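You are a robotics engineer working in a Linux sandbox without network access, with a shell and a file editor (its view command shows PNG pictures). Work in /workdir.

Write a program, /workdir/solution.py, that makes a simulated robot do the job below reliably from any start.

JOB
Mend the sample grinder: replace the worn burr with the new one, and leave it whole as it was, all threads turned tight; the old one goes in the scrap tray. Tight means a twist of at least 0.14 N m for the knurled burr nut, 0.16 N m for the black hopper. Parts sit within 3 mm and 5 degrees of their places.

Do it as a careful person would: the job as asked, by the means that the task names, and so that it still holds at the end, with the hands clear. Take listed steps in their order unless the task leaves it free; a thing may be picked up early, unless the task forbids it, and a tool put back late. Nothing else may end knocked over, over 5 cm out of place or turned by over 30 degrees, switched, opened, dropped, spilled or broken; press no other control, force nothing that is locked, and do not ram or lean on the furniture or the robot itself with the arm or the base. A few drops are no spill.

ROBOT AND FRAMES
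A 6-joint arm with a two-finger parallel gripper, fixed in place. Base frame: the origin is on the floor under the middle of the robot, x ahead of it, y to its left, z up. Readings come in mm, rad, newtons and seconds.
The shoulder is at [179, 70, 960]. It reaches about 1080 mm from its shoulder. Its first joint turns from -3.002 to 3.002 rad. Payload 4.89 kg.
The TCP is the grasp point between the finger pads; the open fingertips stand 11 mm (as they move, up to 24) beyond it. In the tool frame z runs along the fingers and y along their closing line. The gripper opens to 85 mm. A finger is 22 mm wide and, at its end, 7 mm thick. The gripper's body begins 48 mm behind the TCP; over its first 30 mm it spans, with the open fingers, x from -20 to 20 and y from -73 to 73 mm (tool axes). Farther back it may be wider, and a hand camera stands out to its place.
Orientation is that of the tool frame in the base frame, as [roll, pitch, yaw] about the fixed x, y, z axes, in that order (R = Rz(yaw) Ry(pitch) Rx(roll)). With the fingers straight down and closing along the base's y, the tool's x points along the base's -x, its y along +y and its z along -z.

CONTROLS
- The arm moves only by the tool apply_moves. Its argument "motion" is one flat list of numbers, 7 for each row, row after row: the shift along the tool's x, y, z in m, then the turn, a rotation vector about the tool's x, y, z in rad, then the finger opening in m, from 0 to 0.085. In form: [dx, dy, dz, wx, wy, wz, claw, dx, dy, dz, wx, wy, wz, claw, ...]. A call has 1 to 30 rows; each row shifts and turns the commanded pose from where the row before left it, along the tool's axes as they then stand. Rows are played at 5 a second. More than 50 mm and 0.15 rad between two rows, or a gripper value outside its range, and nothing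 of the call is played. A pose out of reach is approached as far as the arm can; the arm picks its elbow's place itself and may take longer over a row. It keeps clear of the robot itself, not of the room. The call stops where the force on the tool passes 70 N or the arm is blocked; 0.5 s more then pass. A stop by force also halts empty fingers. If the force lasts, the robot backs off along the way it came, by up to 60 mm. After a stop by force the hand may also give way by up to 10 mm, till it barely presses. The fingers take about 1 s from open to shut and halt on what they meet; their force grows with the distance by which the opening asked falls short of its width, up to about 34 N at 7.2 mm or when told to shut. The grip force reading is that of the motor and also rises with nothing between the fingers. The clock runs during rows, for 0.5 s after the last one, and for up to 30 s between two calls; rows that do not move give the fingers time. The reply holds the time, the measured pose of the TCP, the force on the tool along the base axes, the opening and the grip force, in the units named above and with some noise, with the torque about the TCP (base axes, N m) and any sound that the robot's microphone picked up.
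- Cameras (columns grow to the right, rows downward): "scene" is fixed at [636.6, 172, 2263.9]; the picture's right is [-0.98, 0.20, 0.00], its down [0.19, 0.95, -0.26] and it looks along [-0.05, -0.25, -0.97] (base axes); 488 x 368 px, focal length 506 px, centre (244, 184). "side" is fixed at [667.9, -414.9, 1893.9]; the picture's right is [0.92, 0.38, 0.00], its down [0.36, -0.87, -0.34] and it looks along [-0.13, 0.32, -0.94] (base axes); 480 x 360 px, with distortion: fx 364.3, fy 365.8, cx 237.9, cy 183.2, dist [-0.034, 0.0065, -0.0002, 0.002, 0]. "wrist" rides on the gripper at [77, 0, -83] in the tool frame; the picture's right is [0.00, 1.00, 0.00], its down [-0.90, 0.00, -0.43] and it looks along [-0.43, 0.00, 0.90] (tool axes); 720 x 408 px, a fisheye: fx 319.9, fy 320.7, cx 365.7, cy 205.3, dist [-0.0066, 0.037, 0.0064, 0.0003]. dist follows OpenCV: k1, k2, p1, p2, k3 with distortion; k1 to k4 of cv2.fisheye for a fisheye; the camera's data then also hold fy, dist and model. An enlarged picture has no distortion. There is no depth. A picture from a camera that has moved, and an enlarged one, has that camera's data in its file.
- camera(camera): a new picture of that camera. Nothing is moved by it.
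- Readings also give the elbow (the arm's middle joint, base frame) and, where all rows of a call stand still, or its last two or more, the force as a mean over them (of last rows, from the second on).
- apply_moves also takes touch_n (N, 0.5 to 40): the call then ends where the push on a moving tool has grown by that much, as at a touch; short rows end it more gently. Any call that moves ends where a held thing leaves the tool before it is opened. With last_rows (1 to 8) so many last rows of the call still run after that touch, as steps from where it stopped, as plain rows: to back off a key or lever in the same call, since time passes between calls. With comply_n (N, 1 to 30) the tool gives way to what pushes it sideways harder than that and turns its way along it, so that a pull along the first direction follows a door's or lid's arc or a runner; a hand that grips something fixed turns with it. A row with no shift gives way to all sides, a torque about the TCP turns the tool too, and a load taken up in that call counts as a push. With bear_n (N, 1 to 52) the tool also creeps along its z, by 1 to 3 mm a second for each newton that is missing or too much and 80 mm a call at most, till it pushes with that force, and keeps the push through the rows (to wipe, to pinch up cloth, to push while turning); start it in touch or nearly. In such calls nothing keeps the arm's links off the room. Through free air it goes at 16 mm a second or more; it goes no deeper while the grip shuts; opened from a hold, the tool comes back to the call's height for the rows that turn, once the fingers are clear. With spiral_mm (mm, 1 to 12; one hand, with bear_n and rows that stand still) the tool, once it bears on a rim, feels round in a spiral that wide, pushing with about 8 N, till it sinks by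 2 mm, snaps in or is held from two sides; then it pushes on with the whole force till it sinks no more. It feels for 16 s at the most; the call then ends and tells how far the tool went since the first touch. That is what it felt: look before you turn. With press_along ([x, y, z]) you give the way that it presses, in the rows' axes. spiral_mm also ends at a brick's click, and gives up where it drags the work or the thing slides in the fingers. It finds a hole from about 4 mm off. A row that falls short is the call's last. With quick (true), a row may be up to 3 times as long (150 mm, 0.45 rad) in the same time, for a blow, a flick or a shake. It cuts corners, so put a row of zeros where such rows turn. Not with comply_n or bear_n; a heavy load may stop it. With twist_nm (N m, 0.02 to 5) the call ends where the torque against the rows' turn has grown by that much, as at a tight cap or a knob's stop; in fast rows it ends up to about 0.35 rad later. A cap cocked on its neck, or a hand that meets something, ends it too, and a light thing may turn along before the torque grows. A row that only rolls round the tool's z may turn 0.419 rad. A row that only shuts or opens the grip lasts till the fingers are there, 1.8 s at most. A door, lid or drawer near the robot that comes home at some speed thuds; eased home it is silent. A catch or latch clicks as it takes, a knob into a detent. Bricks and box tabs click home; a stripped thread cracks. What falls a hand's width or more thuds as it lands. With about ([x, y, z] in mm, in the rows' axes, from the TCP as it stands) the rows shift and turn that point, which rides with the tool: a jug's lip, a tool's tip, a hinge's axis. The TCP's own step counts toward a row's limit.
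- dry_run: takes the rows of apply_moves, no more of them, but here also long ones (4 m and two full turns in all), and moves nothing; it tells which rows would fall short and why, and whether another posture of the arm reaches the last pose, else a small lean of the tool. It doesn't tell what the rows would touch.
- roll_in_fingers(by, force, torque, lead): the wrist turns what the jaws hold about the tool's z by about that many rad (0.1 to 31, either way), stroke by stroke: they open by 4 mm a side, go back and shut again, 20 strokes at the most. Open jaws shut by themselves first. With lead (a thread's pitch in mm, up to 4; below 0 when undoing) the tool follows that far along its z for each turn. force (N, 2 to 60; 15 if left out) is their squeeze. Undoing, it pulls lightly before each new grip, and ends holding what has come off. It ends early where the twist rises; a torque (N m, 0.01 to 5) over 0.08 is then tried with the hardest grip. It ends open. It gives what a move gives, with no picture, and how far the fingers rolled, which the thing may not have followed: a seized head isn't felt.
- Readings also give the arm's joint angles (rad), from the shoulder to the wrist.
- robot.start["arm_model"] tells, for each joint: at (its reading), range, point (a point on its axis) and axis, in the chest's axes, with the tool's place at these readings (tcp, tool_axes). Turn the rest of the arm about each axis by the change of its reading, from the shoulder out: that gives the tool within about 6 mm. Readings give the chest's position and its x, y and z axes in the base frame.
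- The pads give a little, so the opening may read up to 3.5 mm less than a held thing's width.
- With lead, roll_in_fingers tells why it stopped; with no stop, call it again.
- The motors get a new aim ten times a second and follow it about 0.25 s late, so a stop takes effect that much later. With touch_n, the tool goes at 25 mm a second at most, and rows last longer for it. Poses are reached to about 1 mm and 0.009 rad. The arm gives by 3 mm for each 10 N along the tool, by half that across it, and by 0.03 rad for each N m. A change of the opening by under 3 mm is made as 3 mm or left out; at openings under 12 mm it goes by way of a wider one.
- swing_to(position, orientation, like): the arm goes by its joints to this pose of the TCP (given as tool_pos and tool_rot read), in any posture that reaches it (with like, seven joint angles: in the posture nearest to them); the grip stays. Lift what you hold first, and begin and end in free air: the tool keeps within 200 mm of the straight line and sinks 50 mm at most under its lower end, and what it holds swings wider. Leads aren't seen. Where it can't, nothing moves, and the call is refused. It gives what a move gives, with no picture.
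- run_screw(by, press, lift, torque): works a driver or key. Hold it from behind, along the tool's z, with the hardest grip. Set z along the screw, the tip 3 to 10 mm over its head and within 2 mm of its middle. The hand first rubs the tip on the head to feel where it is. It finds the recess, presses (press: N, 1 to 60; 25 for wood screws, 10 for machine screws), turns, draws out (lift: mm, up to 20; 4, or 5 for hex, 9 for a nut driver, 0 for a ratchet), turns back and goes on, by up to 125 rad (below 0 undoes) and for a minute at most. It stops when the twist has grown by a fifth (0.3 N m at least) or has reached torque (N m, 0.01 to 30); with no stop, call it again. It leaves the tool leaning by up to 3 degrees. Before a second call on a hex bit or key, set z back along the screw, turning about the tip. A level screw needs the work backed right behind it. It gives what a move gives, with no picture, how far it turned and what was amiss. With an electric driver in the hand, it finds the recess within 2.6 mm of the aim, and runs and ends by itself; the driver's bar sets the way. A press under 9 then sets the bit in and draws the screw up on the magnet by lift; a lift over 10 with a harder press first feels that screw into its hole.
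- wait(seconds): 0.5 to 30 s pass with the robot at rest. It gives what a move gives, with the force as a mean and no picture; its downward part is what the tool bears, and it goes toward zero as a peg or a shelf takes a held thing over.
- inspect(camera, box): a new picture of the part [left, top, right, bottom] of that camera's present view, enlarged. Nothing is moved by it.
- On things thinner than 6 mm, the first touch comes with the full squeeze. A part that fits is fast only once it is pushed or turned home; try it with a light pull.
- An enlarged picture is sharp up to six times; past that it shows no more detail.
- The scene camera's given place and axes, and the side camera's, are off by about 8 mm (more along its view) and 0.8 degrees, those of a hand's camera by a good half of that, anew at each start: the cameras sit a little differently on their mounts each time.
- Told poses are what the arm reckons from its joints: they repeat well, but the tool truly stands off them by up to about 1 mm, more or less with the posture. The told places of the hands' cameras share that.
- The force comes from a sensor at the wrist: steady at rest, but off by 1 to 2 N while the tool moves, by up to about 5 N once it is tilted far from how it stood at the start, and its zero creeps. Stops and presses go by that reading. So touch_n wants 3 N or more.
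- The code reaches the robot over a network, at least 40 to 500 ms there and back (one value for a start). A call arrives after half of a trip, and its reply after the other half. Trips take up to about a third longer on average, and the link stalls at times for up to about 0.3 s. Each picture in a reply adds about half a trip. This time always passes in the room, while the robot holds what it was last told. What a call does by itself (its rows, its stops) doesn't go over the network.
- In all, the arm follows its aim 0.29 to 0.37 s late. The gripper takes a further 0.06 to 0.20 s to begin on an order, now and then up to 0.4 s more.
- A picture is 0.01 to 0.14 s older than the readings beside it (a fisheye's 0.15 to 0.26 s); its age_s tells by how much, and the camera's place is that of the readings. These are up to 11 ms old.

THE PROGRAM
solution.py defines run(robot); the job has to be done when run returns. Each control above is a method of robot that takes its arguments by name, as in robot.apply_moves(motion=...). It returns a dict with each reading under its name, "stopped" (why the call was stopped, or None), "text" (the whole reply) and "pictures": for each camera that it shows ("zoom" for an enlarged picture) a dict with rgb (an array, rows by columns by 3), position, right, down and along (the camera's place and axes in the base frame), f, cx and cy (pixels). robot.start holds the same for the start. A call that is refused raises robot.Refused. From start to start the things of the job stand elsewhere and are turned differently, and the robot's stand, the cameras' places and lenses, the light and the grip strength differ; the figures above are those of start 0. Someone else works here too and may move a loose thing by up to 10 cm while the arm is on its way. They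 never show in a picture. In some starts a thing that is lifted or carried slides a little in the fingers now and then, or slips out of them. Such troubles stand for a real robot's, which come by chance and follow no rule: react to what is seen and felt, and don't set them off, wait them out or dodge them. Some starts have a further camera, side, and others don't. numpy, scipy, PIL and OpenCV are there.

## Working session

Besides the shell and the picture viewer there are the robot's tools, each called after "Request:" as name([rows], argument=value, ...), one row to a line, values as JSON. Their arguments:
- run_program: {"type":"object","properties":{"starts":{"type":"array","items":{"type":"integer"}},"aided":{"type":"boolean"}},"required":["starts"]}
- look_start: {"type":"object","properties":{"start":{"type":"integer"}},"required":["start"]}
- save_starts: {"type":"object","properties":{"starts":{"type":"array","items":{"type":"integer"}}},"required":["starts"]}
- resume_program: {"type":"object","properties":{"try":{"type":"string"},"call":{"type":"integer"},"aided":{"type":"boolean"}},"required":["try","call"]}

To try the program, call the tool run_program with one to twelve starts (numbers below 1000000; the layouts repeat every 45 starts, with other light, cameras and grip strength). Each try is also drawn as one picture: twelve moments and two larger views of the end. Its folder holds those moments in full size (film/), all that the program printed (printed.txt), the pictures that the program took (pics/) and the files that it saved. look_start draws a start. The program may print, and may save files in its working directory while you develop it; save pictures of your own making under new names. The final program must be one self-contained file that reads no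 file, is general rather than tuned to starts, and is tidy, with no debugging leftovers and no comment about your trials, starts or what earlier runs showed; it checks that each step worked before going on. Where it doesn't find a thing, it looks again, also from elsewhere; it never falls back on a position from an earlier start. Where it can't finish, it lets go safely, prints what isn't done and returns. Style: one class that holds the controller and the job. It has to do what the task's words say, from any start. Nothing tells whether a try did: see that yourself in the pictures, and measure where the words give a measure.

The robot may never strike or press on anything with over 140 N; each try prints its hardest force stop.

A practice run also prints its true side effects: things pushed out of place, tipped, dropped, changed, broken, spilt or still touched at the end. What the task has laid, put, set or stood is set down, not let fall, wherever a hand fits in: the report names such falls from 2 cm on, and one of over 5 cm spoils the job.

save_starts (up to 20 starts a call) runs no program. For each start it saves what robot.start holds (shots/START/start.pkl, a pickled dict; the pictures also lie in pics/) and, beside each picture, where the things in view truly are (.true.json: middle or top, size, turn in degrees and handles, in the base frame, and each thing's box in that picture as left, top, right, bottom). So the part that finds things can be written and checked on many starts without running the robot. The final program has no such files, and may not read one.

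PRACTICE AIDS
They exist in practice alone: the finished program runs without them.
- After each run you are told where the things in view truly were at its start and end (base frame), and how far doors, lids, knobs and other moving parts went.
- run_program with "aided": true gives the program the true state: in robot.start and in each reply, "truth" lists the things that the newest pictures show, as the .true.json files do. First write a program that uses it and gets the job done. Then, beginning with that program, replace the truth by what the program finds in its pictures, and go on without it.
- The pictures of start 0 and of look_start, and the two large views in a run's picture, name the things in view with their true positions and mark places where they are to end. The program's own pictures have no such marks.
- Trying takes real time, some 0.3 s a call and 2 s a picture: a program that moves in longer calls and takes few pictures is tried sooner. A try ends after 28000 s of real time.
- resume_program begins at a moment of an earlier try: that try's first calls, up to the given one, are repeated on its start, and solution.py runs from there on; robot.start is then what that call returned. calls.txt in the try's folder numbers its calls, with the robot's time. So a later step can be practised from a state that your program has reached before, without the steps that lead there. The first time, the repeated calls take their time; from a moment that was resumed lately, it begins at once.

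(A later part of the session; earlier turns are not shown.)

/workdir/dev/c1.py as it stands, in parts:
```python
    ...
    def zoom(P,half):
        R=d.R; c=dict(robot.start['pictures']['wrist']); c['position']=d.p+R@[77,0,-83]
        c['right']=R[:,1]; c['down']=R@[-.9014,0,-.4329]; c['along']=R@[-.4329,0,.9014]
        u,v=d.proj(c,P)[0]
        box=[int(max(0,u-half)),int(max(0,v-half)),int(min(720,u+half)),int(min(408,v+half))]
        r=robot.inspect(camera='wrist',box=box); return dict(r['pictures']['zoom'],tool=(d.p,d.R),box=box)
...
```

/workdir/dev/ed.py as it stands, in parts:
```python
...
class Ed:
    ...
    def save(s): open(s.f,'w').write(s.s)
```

Request:
run_program(starts=[194,195,196,197,198,199,200,201,202,203,204,205])

```text
start 194: the program ran to its end; ended at 652 s after 340 calls; force stops 0; side effects: none; picture: runs/042_start194/film.png
truly, at the start (base frame, mm): sample grinder middle [464.0, -253.0, 999.0], turned -178.0 degrees; new burr middle [679.0, -103.0, 922.0], turned 166.0 degrees; red cutting ring middle [465.0, -276.0, 1061.0], turned -178.0 degrees; knurled burr nut middle [465.0, -276.0, 1084.0], turned -178.0 degrees; black hopper middle [465.0, -276.0, 1088.0], turned -178.0 degrees; worn burr middle [465.0, -276.0, 1065.0], turned -178.0 degrees; scrap top [592.0, -152.0, 914.0], turned 93.0 degrees
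truly, at the end (base frame, mm): sample grinder middle [464.0, -253.0, 999.0], turned -178.0 degrees; new burr middle [466.0, -275.0, 1065.0], turned 138.0 degrees; red cutting ring middle [465.0, -275.0, 1061.0], turned 136.0 degrees; knurled burr nut middle [465.0, -276.0, 1084.0], turned 145.0 degrees; black hopper middle [465.0, -276.0, 1089.0], turned 61.0 degrees; worn burr middle [593.0, -154.0, 926.0], turned -141.0 degrees; scrap top [592.0, -152.0, 914.0], turned 93.0 degrees; grinder leaflet middle [604.0, -500.0, 1043.0], turned -174.0 degrees; scrap tray middle [592.0, -152.0, 921.0], turned 93.0 degrees
truly, parts that move: top sink unit drawer slides from 0 (shut) to 475 (open) mm: 0 at the start, 0 to 0 on the way, 0 at the end; second sink unit drawer slides from 0 (shut) to 475 (open) mm: 0 at the start, 0 to 0 on the way, 0 at the end
The grinder is mended.

start 195: the program ran to its end; ended at 695 s after 334 calls; force stops 0; side effects: none; picture: runs/042_start195/film.png
truly, at the start (base frame, mm): sample grinder middle [774.0, -298.0, 999.0], turned 179.0 degrees; new burr middle [648.0, -104.0, 922.0], turned 122.0 degrees; red cutting ring middle [774.0, -321.0, 1061.0], turned 179.0 degrees; knurled burr nut middle [774.0, -321.0, 1084.0], turned 179.0 degrees; black hopper middle [774.0, -321.0, 1088.0], turned 179.0 degrees; scrap top [756.0, -106.0, 914.0], turned -172.0 degrees
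truly, at the end (base frame, mm): sample grinder middle [774.0, -298.0, 999.0], turned 179.0 degrees; new burr middle [773.0, -320.0, 1065.0], turned 107.0 degrees; red cutting ring middle [774.0, -321.0, 1061.0], turned 179.0 degrees; knurled burr nut middle [774.0, -321.0, 1084.0], turned 52.0 degrees; black hopper middle [774.0, -321.0, 1089.0], turned 31.0 degrees; worn burr middle [756.0, -109.0, 926.0], turned 160.0 degrees; scrap top [756.0, -106.0, 914.0], turned -172.0 degrees; grinder leaflet middle [688.0, -507.0, 1043.0], turned -180.0 degrees; scrap tray middle [756.0, -106.0, 921.0], turned -172.0 degrees
truly, parts that move: top sink unit drawer slides from 0 (shut) to 475 (open) mm: 0 at the start, 0 to 0 on the way, 0 at the end; second sink unit drawer slides from 0 (shut) to 475 (open) mm: 0 at the start, 0 to 0 on the way, 0 at the end
The grinder is mended.

start 196: the program ran to its end; ended at 788 s after 330 calls; force stops 0; side effects: none; picture: runs/042_start196/film.png
truly, at the start (base frame, mm): sample grinder middle [536.0, -299.0, 999.0], turned 171.0 degrees; new burr middle [458.0, -159.0, 922.0], turned -133.0 degrees; red cutting ring middle [532.0, -322.0, 1061.0], turned 171.0 degrees; knurled burr nut middle [532.0, -322.0, 1084.0], turned 171.0 degrees; black hopper middle [532.0, -322.0, 1088.0], turned 171.0 degrees; worn burr middle [532.0, -322.0, 1065.0], turned 171.0 degrees; scrap top [697.0, -181.0, 914.0], turned 176.0 degrees
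truly, at the end (base frame, mm): sample grinder middle [536.0, -299.0, 999.0], turned 171.0 degrees; new burr middle [532.0, -322.0, 1065.0], turned -137.0 degrees; red cutting ring middle [532.0, -322.0, 1061.0], turned 125.0 degrees; knurled burr nut middle [532.0, -322.0, 1084.0], turned -116.0 degrees; black hopper middle [532.0, -322.0, 1089.0], turned 45.0 degrees; worn burr middle [697.0, -182.0, 926.0], turned 154.0 degrees; scrap top [697.0, -181.0, 914.0], turned 176.0 degrees; grinder leaflet middle [586.0, -549.0, 1043.0], turned 180.0 degrees; scrap tray middle [697.0, -181.0, 921.0], turned 176.0 degrees
truly, parts that move: top sink unit drawer slides from 0 (shut) to 475 (open) mm: 0 at the start, 0 to 0 on the way, 0 at the end; second sink unit drawer slides from 0 (shut) to 475 (open) mm: 0 at the start, 0 to 0 on the way, 0 at the end; third sink unit drawer slides from 0 (shut) to 475 (open) mm: 0 at the start, 0 to 0 on the way, 0 at the end
The grinder is mended.

start 197: the program ran to its end; ended at 831 s after 389 calls; force stops 0; side effects: none; picture: runs/042_start197/film.png
truly, at the start (base frame, mm): sample grinder middle [637.0, -320.0, 999.0], turned 158.0 degrees; new burr middle [737.0, -148.0, 922.0], turned 81.0 degrees; red cutting ring middle [629.0, -341.0, 1061.0], turned 158.0 degrees; knurled burr nut middle [629.0, -341.0, 1084.0], turned 158.0 degrees; black hopper middle [629.0, -341.0, 1088.0], turned 158.0 degrees; worn burr middle [629.0, -341.0, 1065.0], turned 158.0 degrees; scrap top [828.0, -260.0, 914.0], turned -151.0 degrees
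truly, at the end (base frame, mm): sample grinder middle [637.0, -320.0, 999.0], turned 158.0 degrees; new burr middle [629.0, -341.0, 1065.0], turned 61.0 degrees; red cutting ring middle [629.0, -341.0, 1061.0], turned 18.0 degrees; knurled burr nut middle [629.0, -341.0, 1084.0], turned -173.0 degrees; black hopper middle [629.0, -341.0, 1089.0], turned -13.0 degrees; worn burr middle [829.0, -262.0, 926.0], turned 172.0 degrees; scrap top [828.0, -260.0, 914.0], turned -151.0 degrees; grinder leaflet middle [704.0, -552.0, 1043.0], turned -176.0 degrees; scrap tray middle [828.0, -260.0, 921.0], turned -151.0 degrees
truly, parts that move: top sink unit drawer slides from 0 (shut) to 475 (open) mm: 0 at the start, 0 to 0 on the way, 0 at the end; second sink unit drawer slides from 0 (shut) to 475 (open) mm: 0 at the start, 0 to 0 on the way, 0 at the end
Setback: the nut is no longer where it was.
Setback: the nut slipped out of the fingers.
The grinder is mended.

start 198: the program ran to its end; ended at 711 s after 334 calls; force stops 0; side effects: none; picture: runs/042_start198/film.png
truly, at the start (base frame, mm): sample grinder middle [658.0, -250.0, 999.0], turned -179.0 degrees; new burr middle [654.0, -80.0, 922.0], turned -89.0 degrees; red cutting ring middle [658.0, -272.0, 1061.0], turned -179.0 degrees; knurled burr nut middle [658.0, -272.0, 1084.0], turned -179.0 degrees; black hopper middle [658.0, -272.0, 1088.0], turned -179.0 degrees; scrap top [811.0, -248.0, 914.0], turned 147.0 degrees
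truly, at the end (base frame, mm): sample grinder middle [658.0, -250.0, 999.0], turned -179.0 degrees; new burr middle [658.0, -273.0, 1065.0], turned -106.0 degrees; red cutting ring middle [659.0, -272.0, 1061.0], turned 178.0 degrees; knurled burr nut middle [658.0, -272.0, 1084.0], turned 40.0 degrees; black hopper middle [658.0, -272.0, 1089.0], turned 12.0 degrees; worn burr middle [810.0, -248.0, 926.0], turned 68.0 degrees; scrap top [811.0, -248.0, 914.0], turned 147.0 degrees; grinder leaflet middle [653.0, -518.0, 1043.0], turned 178.0 degrees; scrap tray middle [811.0, -248.0, 921.0], turned 147.0 degrees
truly, parts that move: top sink unit drawer slides from 0 (shut) to 475 (open) mm: 0 at the start, 0 to 0 on the way, 0 at the end; second sink unit drawer slides from 0 (shut) to 475 (open) mm: 0 at the start, 0 to 0 on the way, 0 at the end
Setback: the new burr is no longer where it was.
The grinder is mended.

start 199: the program ran to its end; ended at 781 s after 335 calls; force stops 0; side effects: none; picture: runs/042_start199/film.png
truly, at the start (base frame, mm): sample grinder middle [659.0, -352.0, 999.0], turned 171.0 degrees; new burr middle [825.0, -490.0, 922.0], turned -162.0 degrees; red cutting ring middle [655.0, -374.0, 1061.0], turned 171.0 degrees; knurled burr nut middle [655.0, -374.0, 1084.0], turned 171.0 degrees; black hopper middle [655.0, -374.0, 1088.0], turned 171.0 degrees; worn burr middle [655.0, -374.0, 1065.0], turned 171.0 degrees; scrap top [870.0, -330.0, 914.0], turned 178.0 degrees
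truly, at the end (base frame, mm): sample grinder middle [659.0, -352.0, 999.0], turned 171.0 degrees; new burr middle [656.0, -375.0, 1065.0], turned -166.0 degrees; red cutting ring middle [655.0, -374.0, 1061.0], turned -166.0 degrees; knurled burr nut middle [655.0, -374.0, 1084.0], turned 47.0 degrees; black hopper middle [655.0, -374.0, 1089.0], turned -20.0 degrees; worn burr middle [871.0, -332.0, 926.0], turned 150.0 degrees; scrap top [870.0, -330.0, 914.0], turned 178.0 degrees; grinder leaflet middle [755.0, -656.0, 1043.0], turned 177.0 degrees; scrap tray middle [870.0, -330.0, 921.0], turned 178.0 degrees
truly, parts that move: top sink unit drawer slides from 0 (shut) to 475 (open) mm: 0 at the start, 0 to 0 on the way, 0 at the end; second sink unit drawer slides from 0 (shut) to 475 (open) mm: 0 at the start, 0 to 0 on the way, 0 at the end
Setback: the worn burr slipped out of the fingers.
The grinder is mended.

start 200: the program ran to its end; ended at 745 s after 344 calls; force stops 0; side effects: none; picture: runs/042_start200/film.png
truly, at the start (base frame, mm): sample grinder middle [536.0, -262.0, 999.0], turned -180.0 degrees; new burr middle [723.0, -283.0, 922.0], turned 172.0 degrees; red cutting ring middle [537.0, -284.0, 1061.0], turned -180.0 degrees; knurled burr nut middle [537.0, -284.0, 1084.0], turned -180.0 degrees; black hopper middle [537.0, -284.0, 1088.0], turned -180.0 degrees; worn burr middle [537.0, -284.0, 1065.0], turned -180.0 degrees; scrap top [693.0, -140.0, 914.0], turned -148.0 degrees
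truly, at the end (base frame, mm): sample grinder middle [537.0, -262.0, 999.0], turned -180.0 degrees; new burr middle [537.0, -285.0, 1065.0], turned 163.0 degrees; red cutting ring middle [537.0, -285.0, 1061.0], turned -156.0 degrees; knurled burr nut middle [537.0, -284.0, 1084.0], turned 94.0 degrees; black hopper middle [537.0, -284.0, 1089.0], turned 99.0 degrees; worn burr middle [694.0, -143.0, 926.0], turned -160.0 degrees; scrap top [693.0, -140.0, 914.0], turned -148.0 degrees; grinder leaflet middle [630.0, -481.0, 1043.0], turned 179.0 degrees; scrap tray middle [693.0, -140.0, 921.0], turned -148.0 degrees
truly, parts that move: top sink unit drawer slides from 0 (shut) to 475 (open) mm: 0 at the start, 0 to 0 on the way, 0 at the end; second sink unit drawer slides from 0 (shut) to 475 (open) mm: 0 at the start, 0 to 0 on the way, 0 at the end
Setback: the nut is no longer where it was.
The grinder is mended.

start 201: the program ran to its end; ended at 703 s after 322 calls; force stops 0; side effects: none; picture: runs/042_start201/film.png
truly, at the start (base frame, mm): sample grinder middle [485.0, -331.0, 999.0], turned 152.0 degrees; new burr middle [569.0, -132.0, 922.0], turned 39.0 degrees; red cutting ring middle [474.0, -351.0, 1061.0], turned 152.0 degrees; knurled burr nut middle [474.0, -351.0, 1084.0], turned 152.0 degrees; black hopper middle [474.0, -351.0, 1088.0], turned 152.0 degrees; worn burr middle [474.0, -351.0, 1065.0], turned 152.0 degrees; scrap top [768.0, -323.0, 914.0], turned 68.0 degrees
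truly, at the end (base frame, mm): sample grinder middle [484.0, -331.0, 999.0], turned 152.0 degrees; new burr middle [474.0, -351.0, 1065.0], turned 14.0 degrees; red cutting ring middle [474.0, -351.0, 1061.0], turned 132.0 degrees; knurled burr nut middle [474.0, -351.0, 1084.0], turned 53.0 degrees; black hopper middle [474.0, -351.0, 1089.0], turned 24.0 degrees; worn burr middle [769.0, -324.0, 926.0], turned -136.0 degrees; scrap top [768.0, -323.0, 914.0], turned 68.0 degrees; grinder leaflet middle [628.0, -545.0, 1043.0], turned 180.0 degrees; scrap tray middle [768.0, -323.0, 921.0], turned 68.0 degrees
truly, parts that move: top sink unit drawer slides from 0 (shut) to 475 (open) mm: 0 at the start, 0 to 0 on the way, 0 at the end; second sink unit drawer slides from 0 (shut) to 475 (open) mm: 0 at the start, 0 to 0 on the way, 0 at the end
The grinder is mended.

start 202: the program ran to its end; ended at 673 s after 332 calls; force stops 0; side effects: none; picture: runs/042_start202/film.png
truly, at the start (base frame, mm): sample grinder middle [704.0, -246.0, 999.0], turned -169.0 degrees; new burr middle [854.0, -36.0, 922.0], turned 78.0 degrees; red cutting ring middle [709.0, -268.0, 1061.0], turned -169.0 degrees; knurled burr nut middle [709.0, -268.0, 1084.0], turned -169.0 degrees; black hopper middle [709.0, -268.0, 1088.0], turned -169.0 degrees; scrap top [918.0, -190.0, 914.0], turned 53.0 degrees
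truly, at the end (base frame, mm): sample grinder middle [704.0, -246.0, 999.0], turned -169.0 degrees; new burr middle [709.0, -268.0, 1065.0], turned 53.0 degrees; red cutting ring middle [708.0, -268.0, 1061.0], turned 142.0 degrees; knurled burr nut middle [709.0, -268.0, 1084.0], turned -157.0 degrees; black hopper middle [709.0, -268.0, 1089.0], turned 65.0 degrees; worn burr middle [920.0, -190.0, 926.0], turned -157.0 degrees; scrap top [918.0, -190.0, 914.0], turned 53.0 degrees; grinder leaflet middle [779.0, -451.0, 1043.0], turned 180.0 degrees; scrap tray middle [918.0, -190.0, 921.0], turned 53.0 degrees
truly, parts that move: top sink unit drawer slides from 0 (shut) to 475 (open) mm: 0 at the start, 0 to 0 on the way, 0 at the end; second sink unit drawer slides from 0 (shut) to 475 (open) mm: 0 at the start, 0 to 0 on the way, 0 at the end
The grinder is mended.

start 203: the program ran to its end; ended at 621 s after 333 calls; force stops 0; side effects: none; picture: runs/042_start203/film.png
truly, at the start (base frame, mm): sample grinder middle [684.0, -246.0, 999.0], turned -180.0 degrees; new burr middle [559.0, -226.0, 922.0], turned 87.0 degrees; red cutting ring middle [684.0, -268.0, 1061.0], turned -180.0 degrees; knurled burr nut middle [684.0, -268.0, 1084.0], turned -180.0 degrees; black hopper middle [684.0, -268.0, 1088.0], turned -180.0 degrees; worn burr middle [684.0, -268.0, 1065.0], turned -180.0 degrees; scrap top [897.0, -260.0, 914.0], turned 15.0 degrees
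truly, at the end (base frame, mm): sample grinder middle [684.0, -246.0, 999.0], turned -180.0 degrees; new burr middle [684.0, -268.0, 1065.0], turned 98.0 degrees; red cutting ring middle [685.0, -268.0, 1061.0], turned -180.0 degrees; knurled burr nut middle [684.0, -268.0, 1084.0], turned 148.0 degrees; black hopper middle [684.0, -268.0, 1089.0], turned 55.0 degrees; worn burr middle [896.0, -260.0, 926.0], turned 173.0 degrees; scrap top [897.0, -260.0, 914.0], turned 15.0 degrees; scrap tray middle [897.0, -260.0, 921.0], turned 15.0 degrees; grinder leaflet middle [776.0, -624.0, 1043.0], turned 178.0 degrees
truly, parts that move: top sink unit drawer slides from 0 (shut) to 475 (open) mm: 0 at the start, 0 to 0 on the way, 0 at the end; second sink unit drawer slides from 0 (shut) to 475 (open) mm: 0 at the start, 0 to 0 on the way, 0 at the end
The grinder is mended.

start 204: the program ran to its end; ended at 700 s after 362 calls; force stops 0; side effects: none; picture: runs/042_start204/film.png
truly, at the start (base frame, mm): sample grinder middle [613.0, -286.0, 999.0], turned -151.0 degrees; new burr middle [703.0, -120.0, 922.0], turned 169.0 degrees; red cutting ring middle [623.0, -306.0, 1061.0], turned -151.0 degrees; knurled burr nut middle [623.0, -306.0, 1084.0], turned -151.0 degrees; black hopper middle [623.0, -306.0, 1088.0], turned -151.0 degrees; worn burr middle [623.0, -306.0, 1065.0], turned -151.0 degrees; scrap top [810.0, -179.0, 914.0], turned 176.0 degrees
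truly, at the end (base frame, mm): sample grinder middle [613.0, -286.0, 999.0], turned -151.0 degrees; new burr middle [624.0, -306.0, 1065.0], turned 147.0 degrees; red cutting ring middle [624.0, -306.0, 1061.0], turned -151.0 degrees; knurled burr nut middle [623.0, -306.0, 1084.0], turned -164.0 degrees; black hopper middle [623.0, -306.0, 1089.0], turned 83.0 degrees; worn burr middle [811.0, -181.0, 926.0], turned -167.0 degrees; scrap top [810.0, -179.0, 914.0], turned 176.0 degrees; grinder leaflet middle [663.0, -518.0, 1043.0], turned -179.0 degrees; scrap tray middle [810.0, -179.0, 921.0], turned 176.0 degrees
truly, parts that move: top sink unit drawer slides from 0 (shut) to 475 (open) mm: 0 at the start, 0 to 0 on the way, 0 at the end; second sink unit drawer slides from 0 (shut) to 475 (open) mm: 0 at the start, 0 to 0 on the way, 0 at the end
Setback: the ring slipped out of the fingers.
The grinder is mended.

start 205: the program ran to its end; ended at 700 s after 348 calls; force stops 0; side effects: none; picture: runs/042_start205/film.png
truly, at the start (base frame, mm): sample grinder middle [553.0, -407.0, 999.0], turned 170.0 degrees; new burr middle [469.0, -252.0, 922.0], turned 154.0 degrees; red cutting ring middle [549.0, -430.0, 1061.0], turned 170.0 degrees; knurled burr nut middle [549.0, -430.0, 1084.0], turned 170.0 degrees; black hopper middle [549.0, -430.0, 1088.0], turned 170.0 degrees; scrap top [658.0, -201.0, 914.0], turned 175.0 degrees
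truly, at the end (base frame, mm): sample grinder middle [553.0, -407.0, 999.0], turned 170.0 degrees; new burr middle [549.0, -429.0, 1065.0], turned 146.0 degrees; red cutting ring middle [549.0, -429.0, 1061.0], turned 147.0 degrees; knurled burr nut middle [549.0, -430.0, 1084.0], turned -160.0 degrees; black hopper middle [549.0, -430.0, 1089.0], turned 34.0 degrees; worn burr middle [660.0, -202.0, 926.0], turned 157.0 degrees; scrap top [658.0, -201.0, 914.0], turned 175.0 degrees; grinder leaflet middle [599.0, -624.0, 1043.0], turned -178.0 degrees; scrap tray middle [658.0, -201.0, 921.0], turned 175.0 degrees
truly, parts that move: top sink unit drawer slides from 0 (shut) to 475 (open) mm: 0 at the start, 0 to 0 on the way, 0 at the end; second sink unit drawer slides from 0 (shut) to 475 (open) mm: 0 at the start, 0 to 0 on the way, 0 at the end
The grinder is mended.
```

View /workdir/runs/042_start197/film.png

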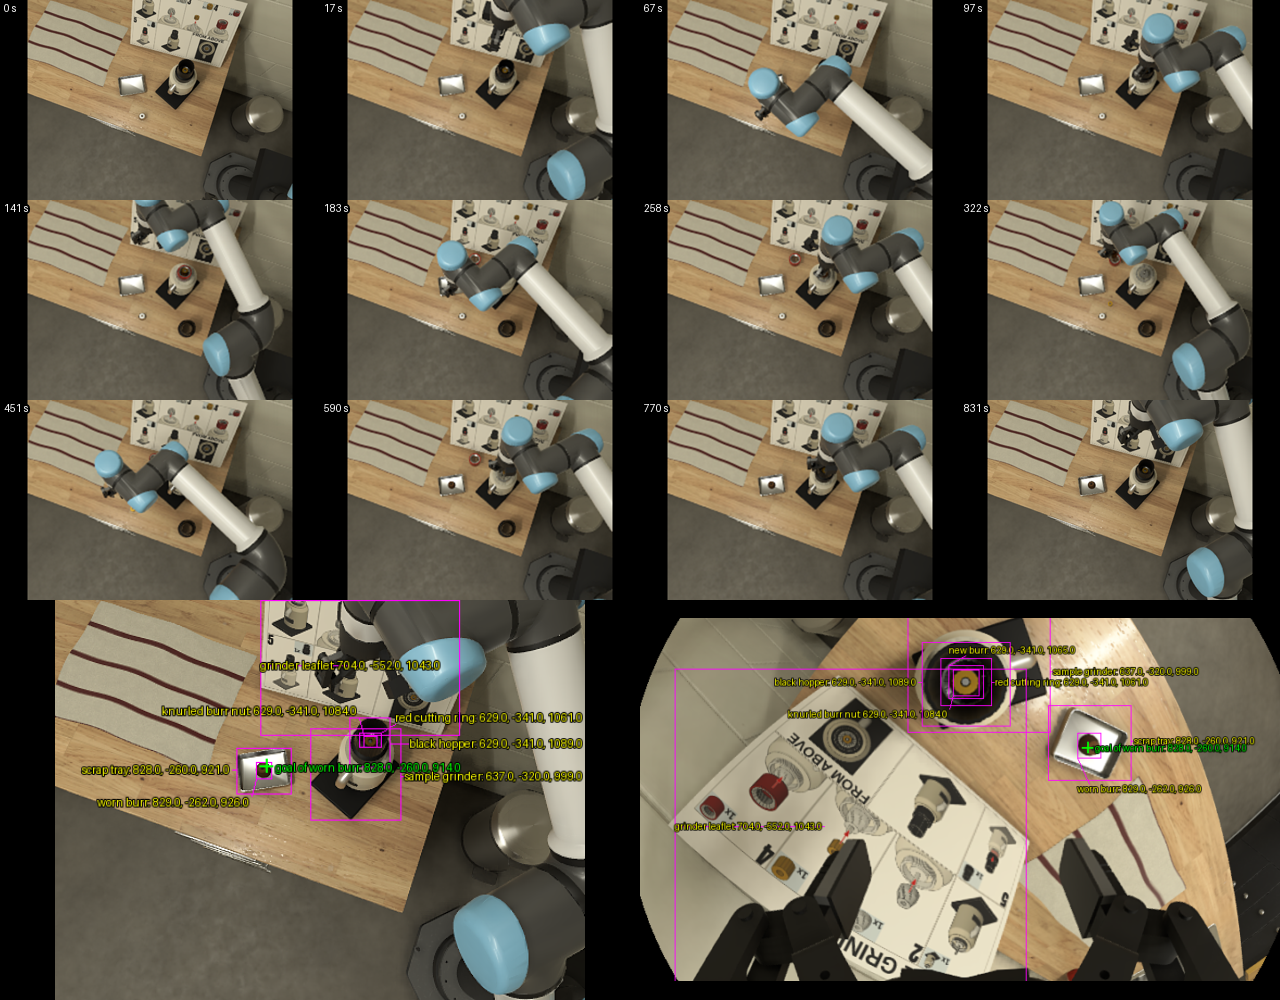

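```bash
cd /workdir && ls runs/042_start197/pics | grep png | tr '\n' ' ' | cut -c1-1500; python3 - <<'E'
from PIL import Image
import glob
fs=sorted(glob.glob('/workdir/runs/042_start197/pics/*zoom.png'))
print(len(fs))
o=Image.new('RGB',(200*8,200*((len(fs)+7)//8)))
for i,f in enumerate(fs):
    im=Image.open(f).convert('RGB'); im.thumbnail((200,200)); o.paste(im,(200*(i%8),200*(i//8)))
o.save('/tmp/a.png')
E
```

```text
000_scene.png 000_side.png 000_wrist.png 002_scene.png 004_wrist.png 006_zoom.png 009_wrist.png 010_zoom.png 012_wrist.png 014_zoom.png 016_wrist.png 017_zoom.png 020_wrist.png 021_zoom.png 024_zoom.png 027_zoom.png 029_zoom.png 036_wrist.png 038_wrist.png 041_wrist.png 042_zoom.png 044_wrist.png 047_wrist.png 048_zoom.png 074_zoom.png 075_zoom.png 081_wrist.png 084_wrist.png 085_zoom.png 098_zoom.png 099_zoom.png 105_wrist.png 107_wrist.png 108_zoom.png 156_zoom.png 157_zoom.png 163_wrist.png 164_zoom.png 165_zoom.png 168_wrist.png 169_zoom.png 181_zoom.png 182_zoom.png 188_wrist.png 189_zoom.png 190_zoom.png 191_zoom.png 193_wrist.png 194_zoom.png 196_wrist.png 197_zoom.png 202_zoom.png 208_zoom.png 209_zoom.png 218_zoom.png 220_wrist.png 221_zoom.png 223_wrist.png 224_zoom.png 225_zoom.png 230_zoom.png 233_wrist.png 234_zoom.png 236_wrist.png 237_zoom.png 242_zoom.png 249_wrist.png 251_wrist.png 252_zoom.png 255_zoom.png 257_zoom.png 259_zoom.png 261_zoom.png 265_zoom.png 271_zoom.png 272_zoom.png 360_zoom.png 362_wrist.png 363_zoom.png 365_wrist.png 366_zoom.png 371_zoom.png 377_zoom.png 378_zoom.png 384_zoom.png 386_wrist.png 387_zoom.png 390_wrist.png 391_zoom.png 393_zoom.png 399_zoom.png 400_zoom.png 432_zoom.png 434_wrist.png 435_zoom.png 
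61
```

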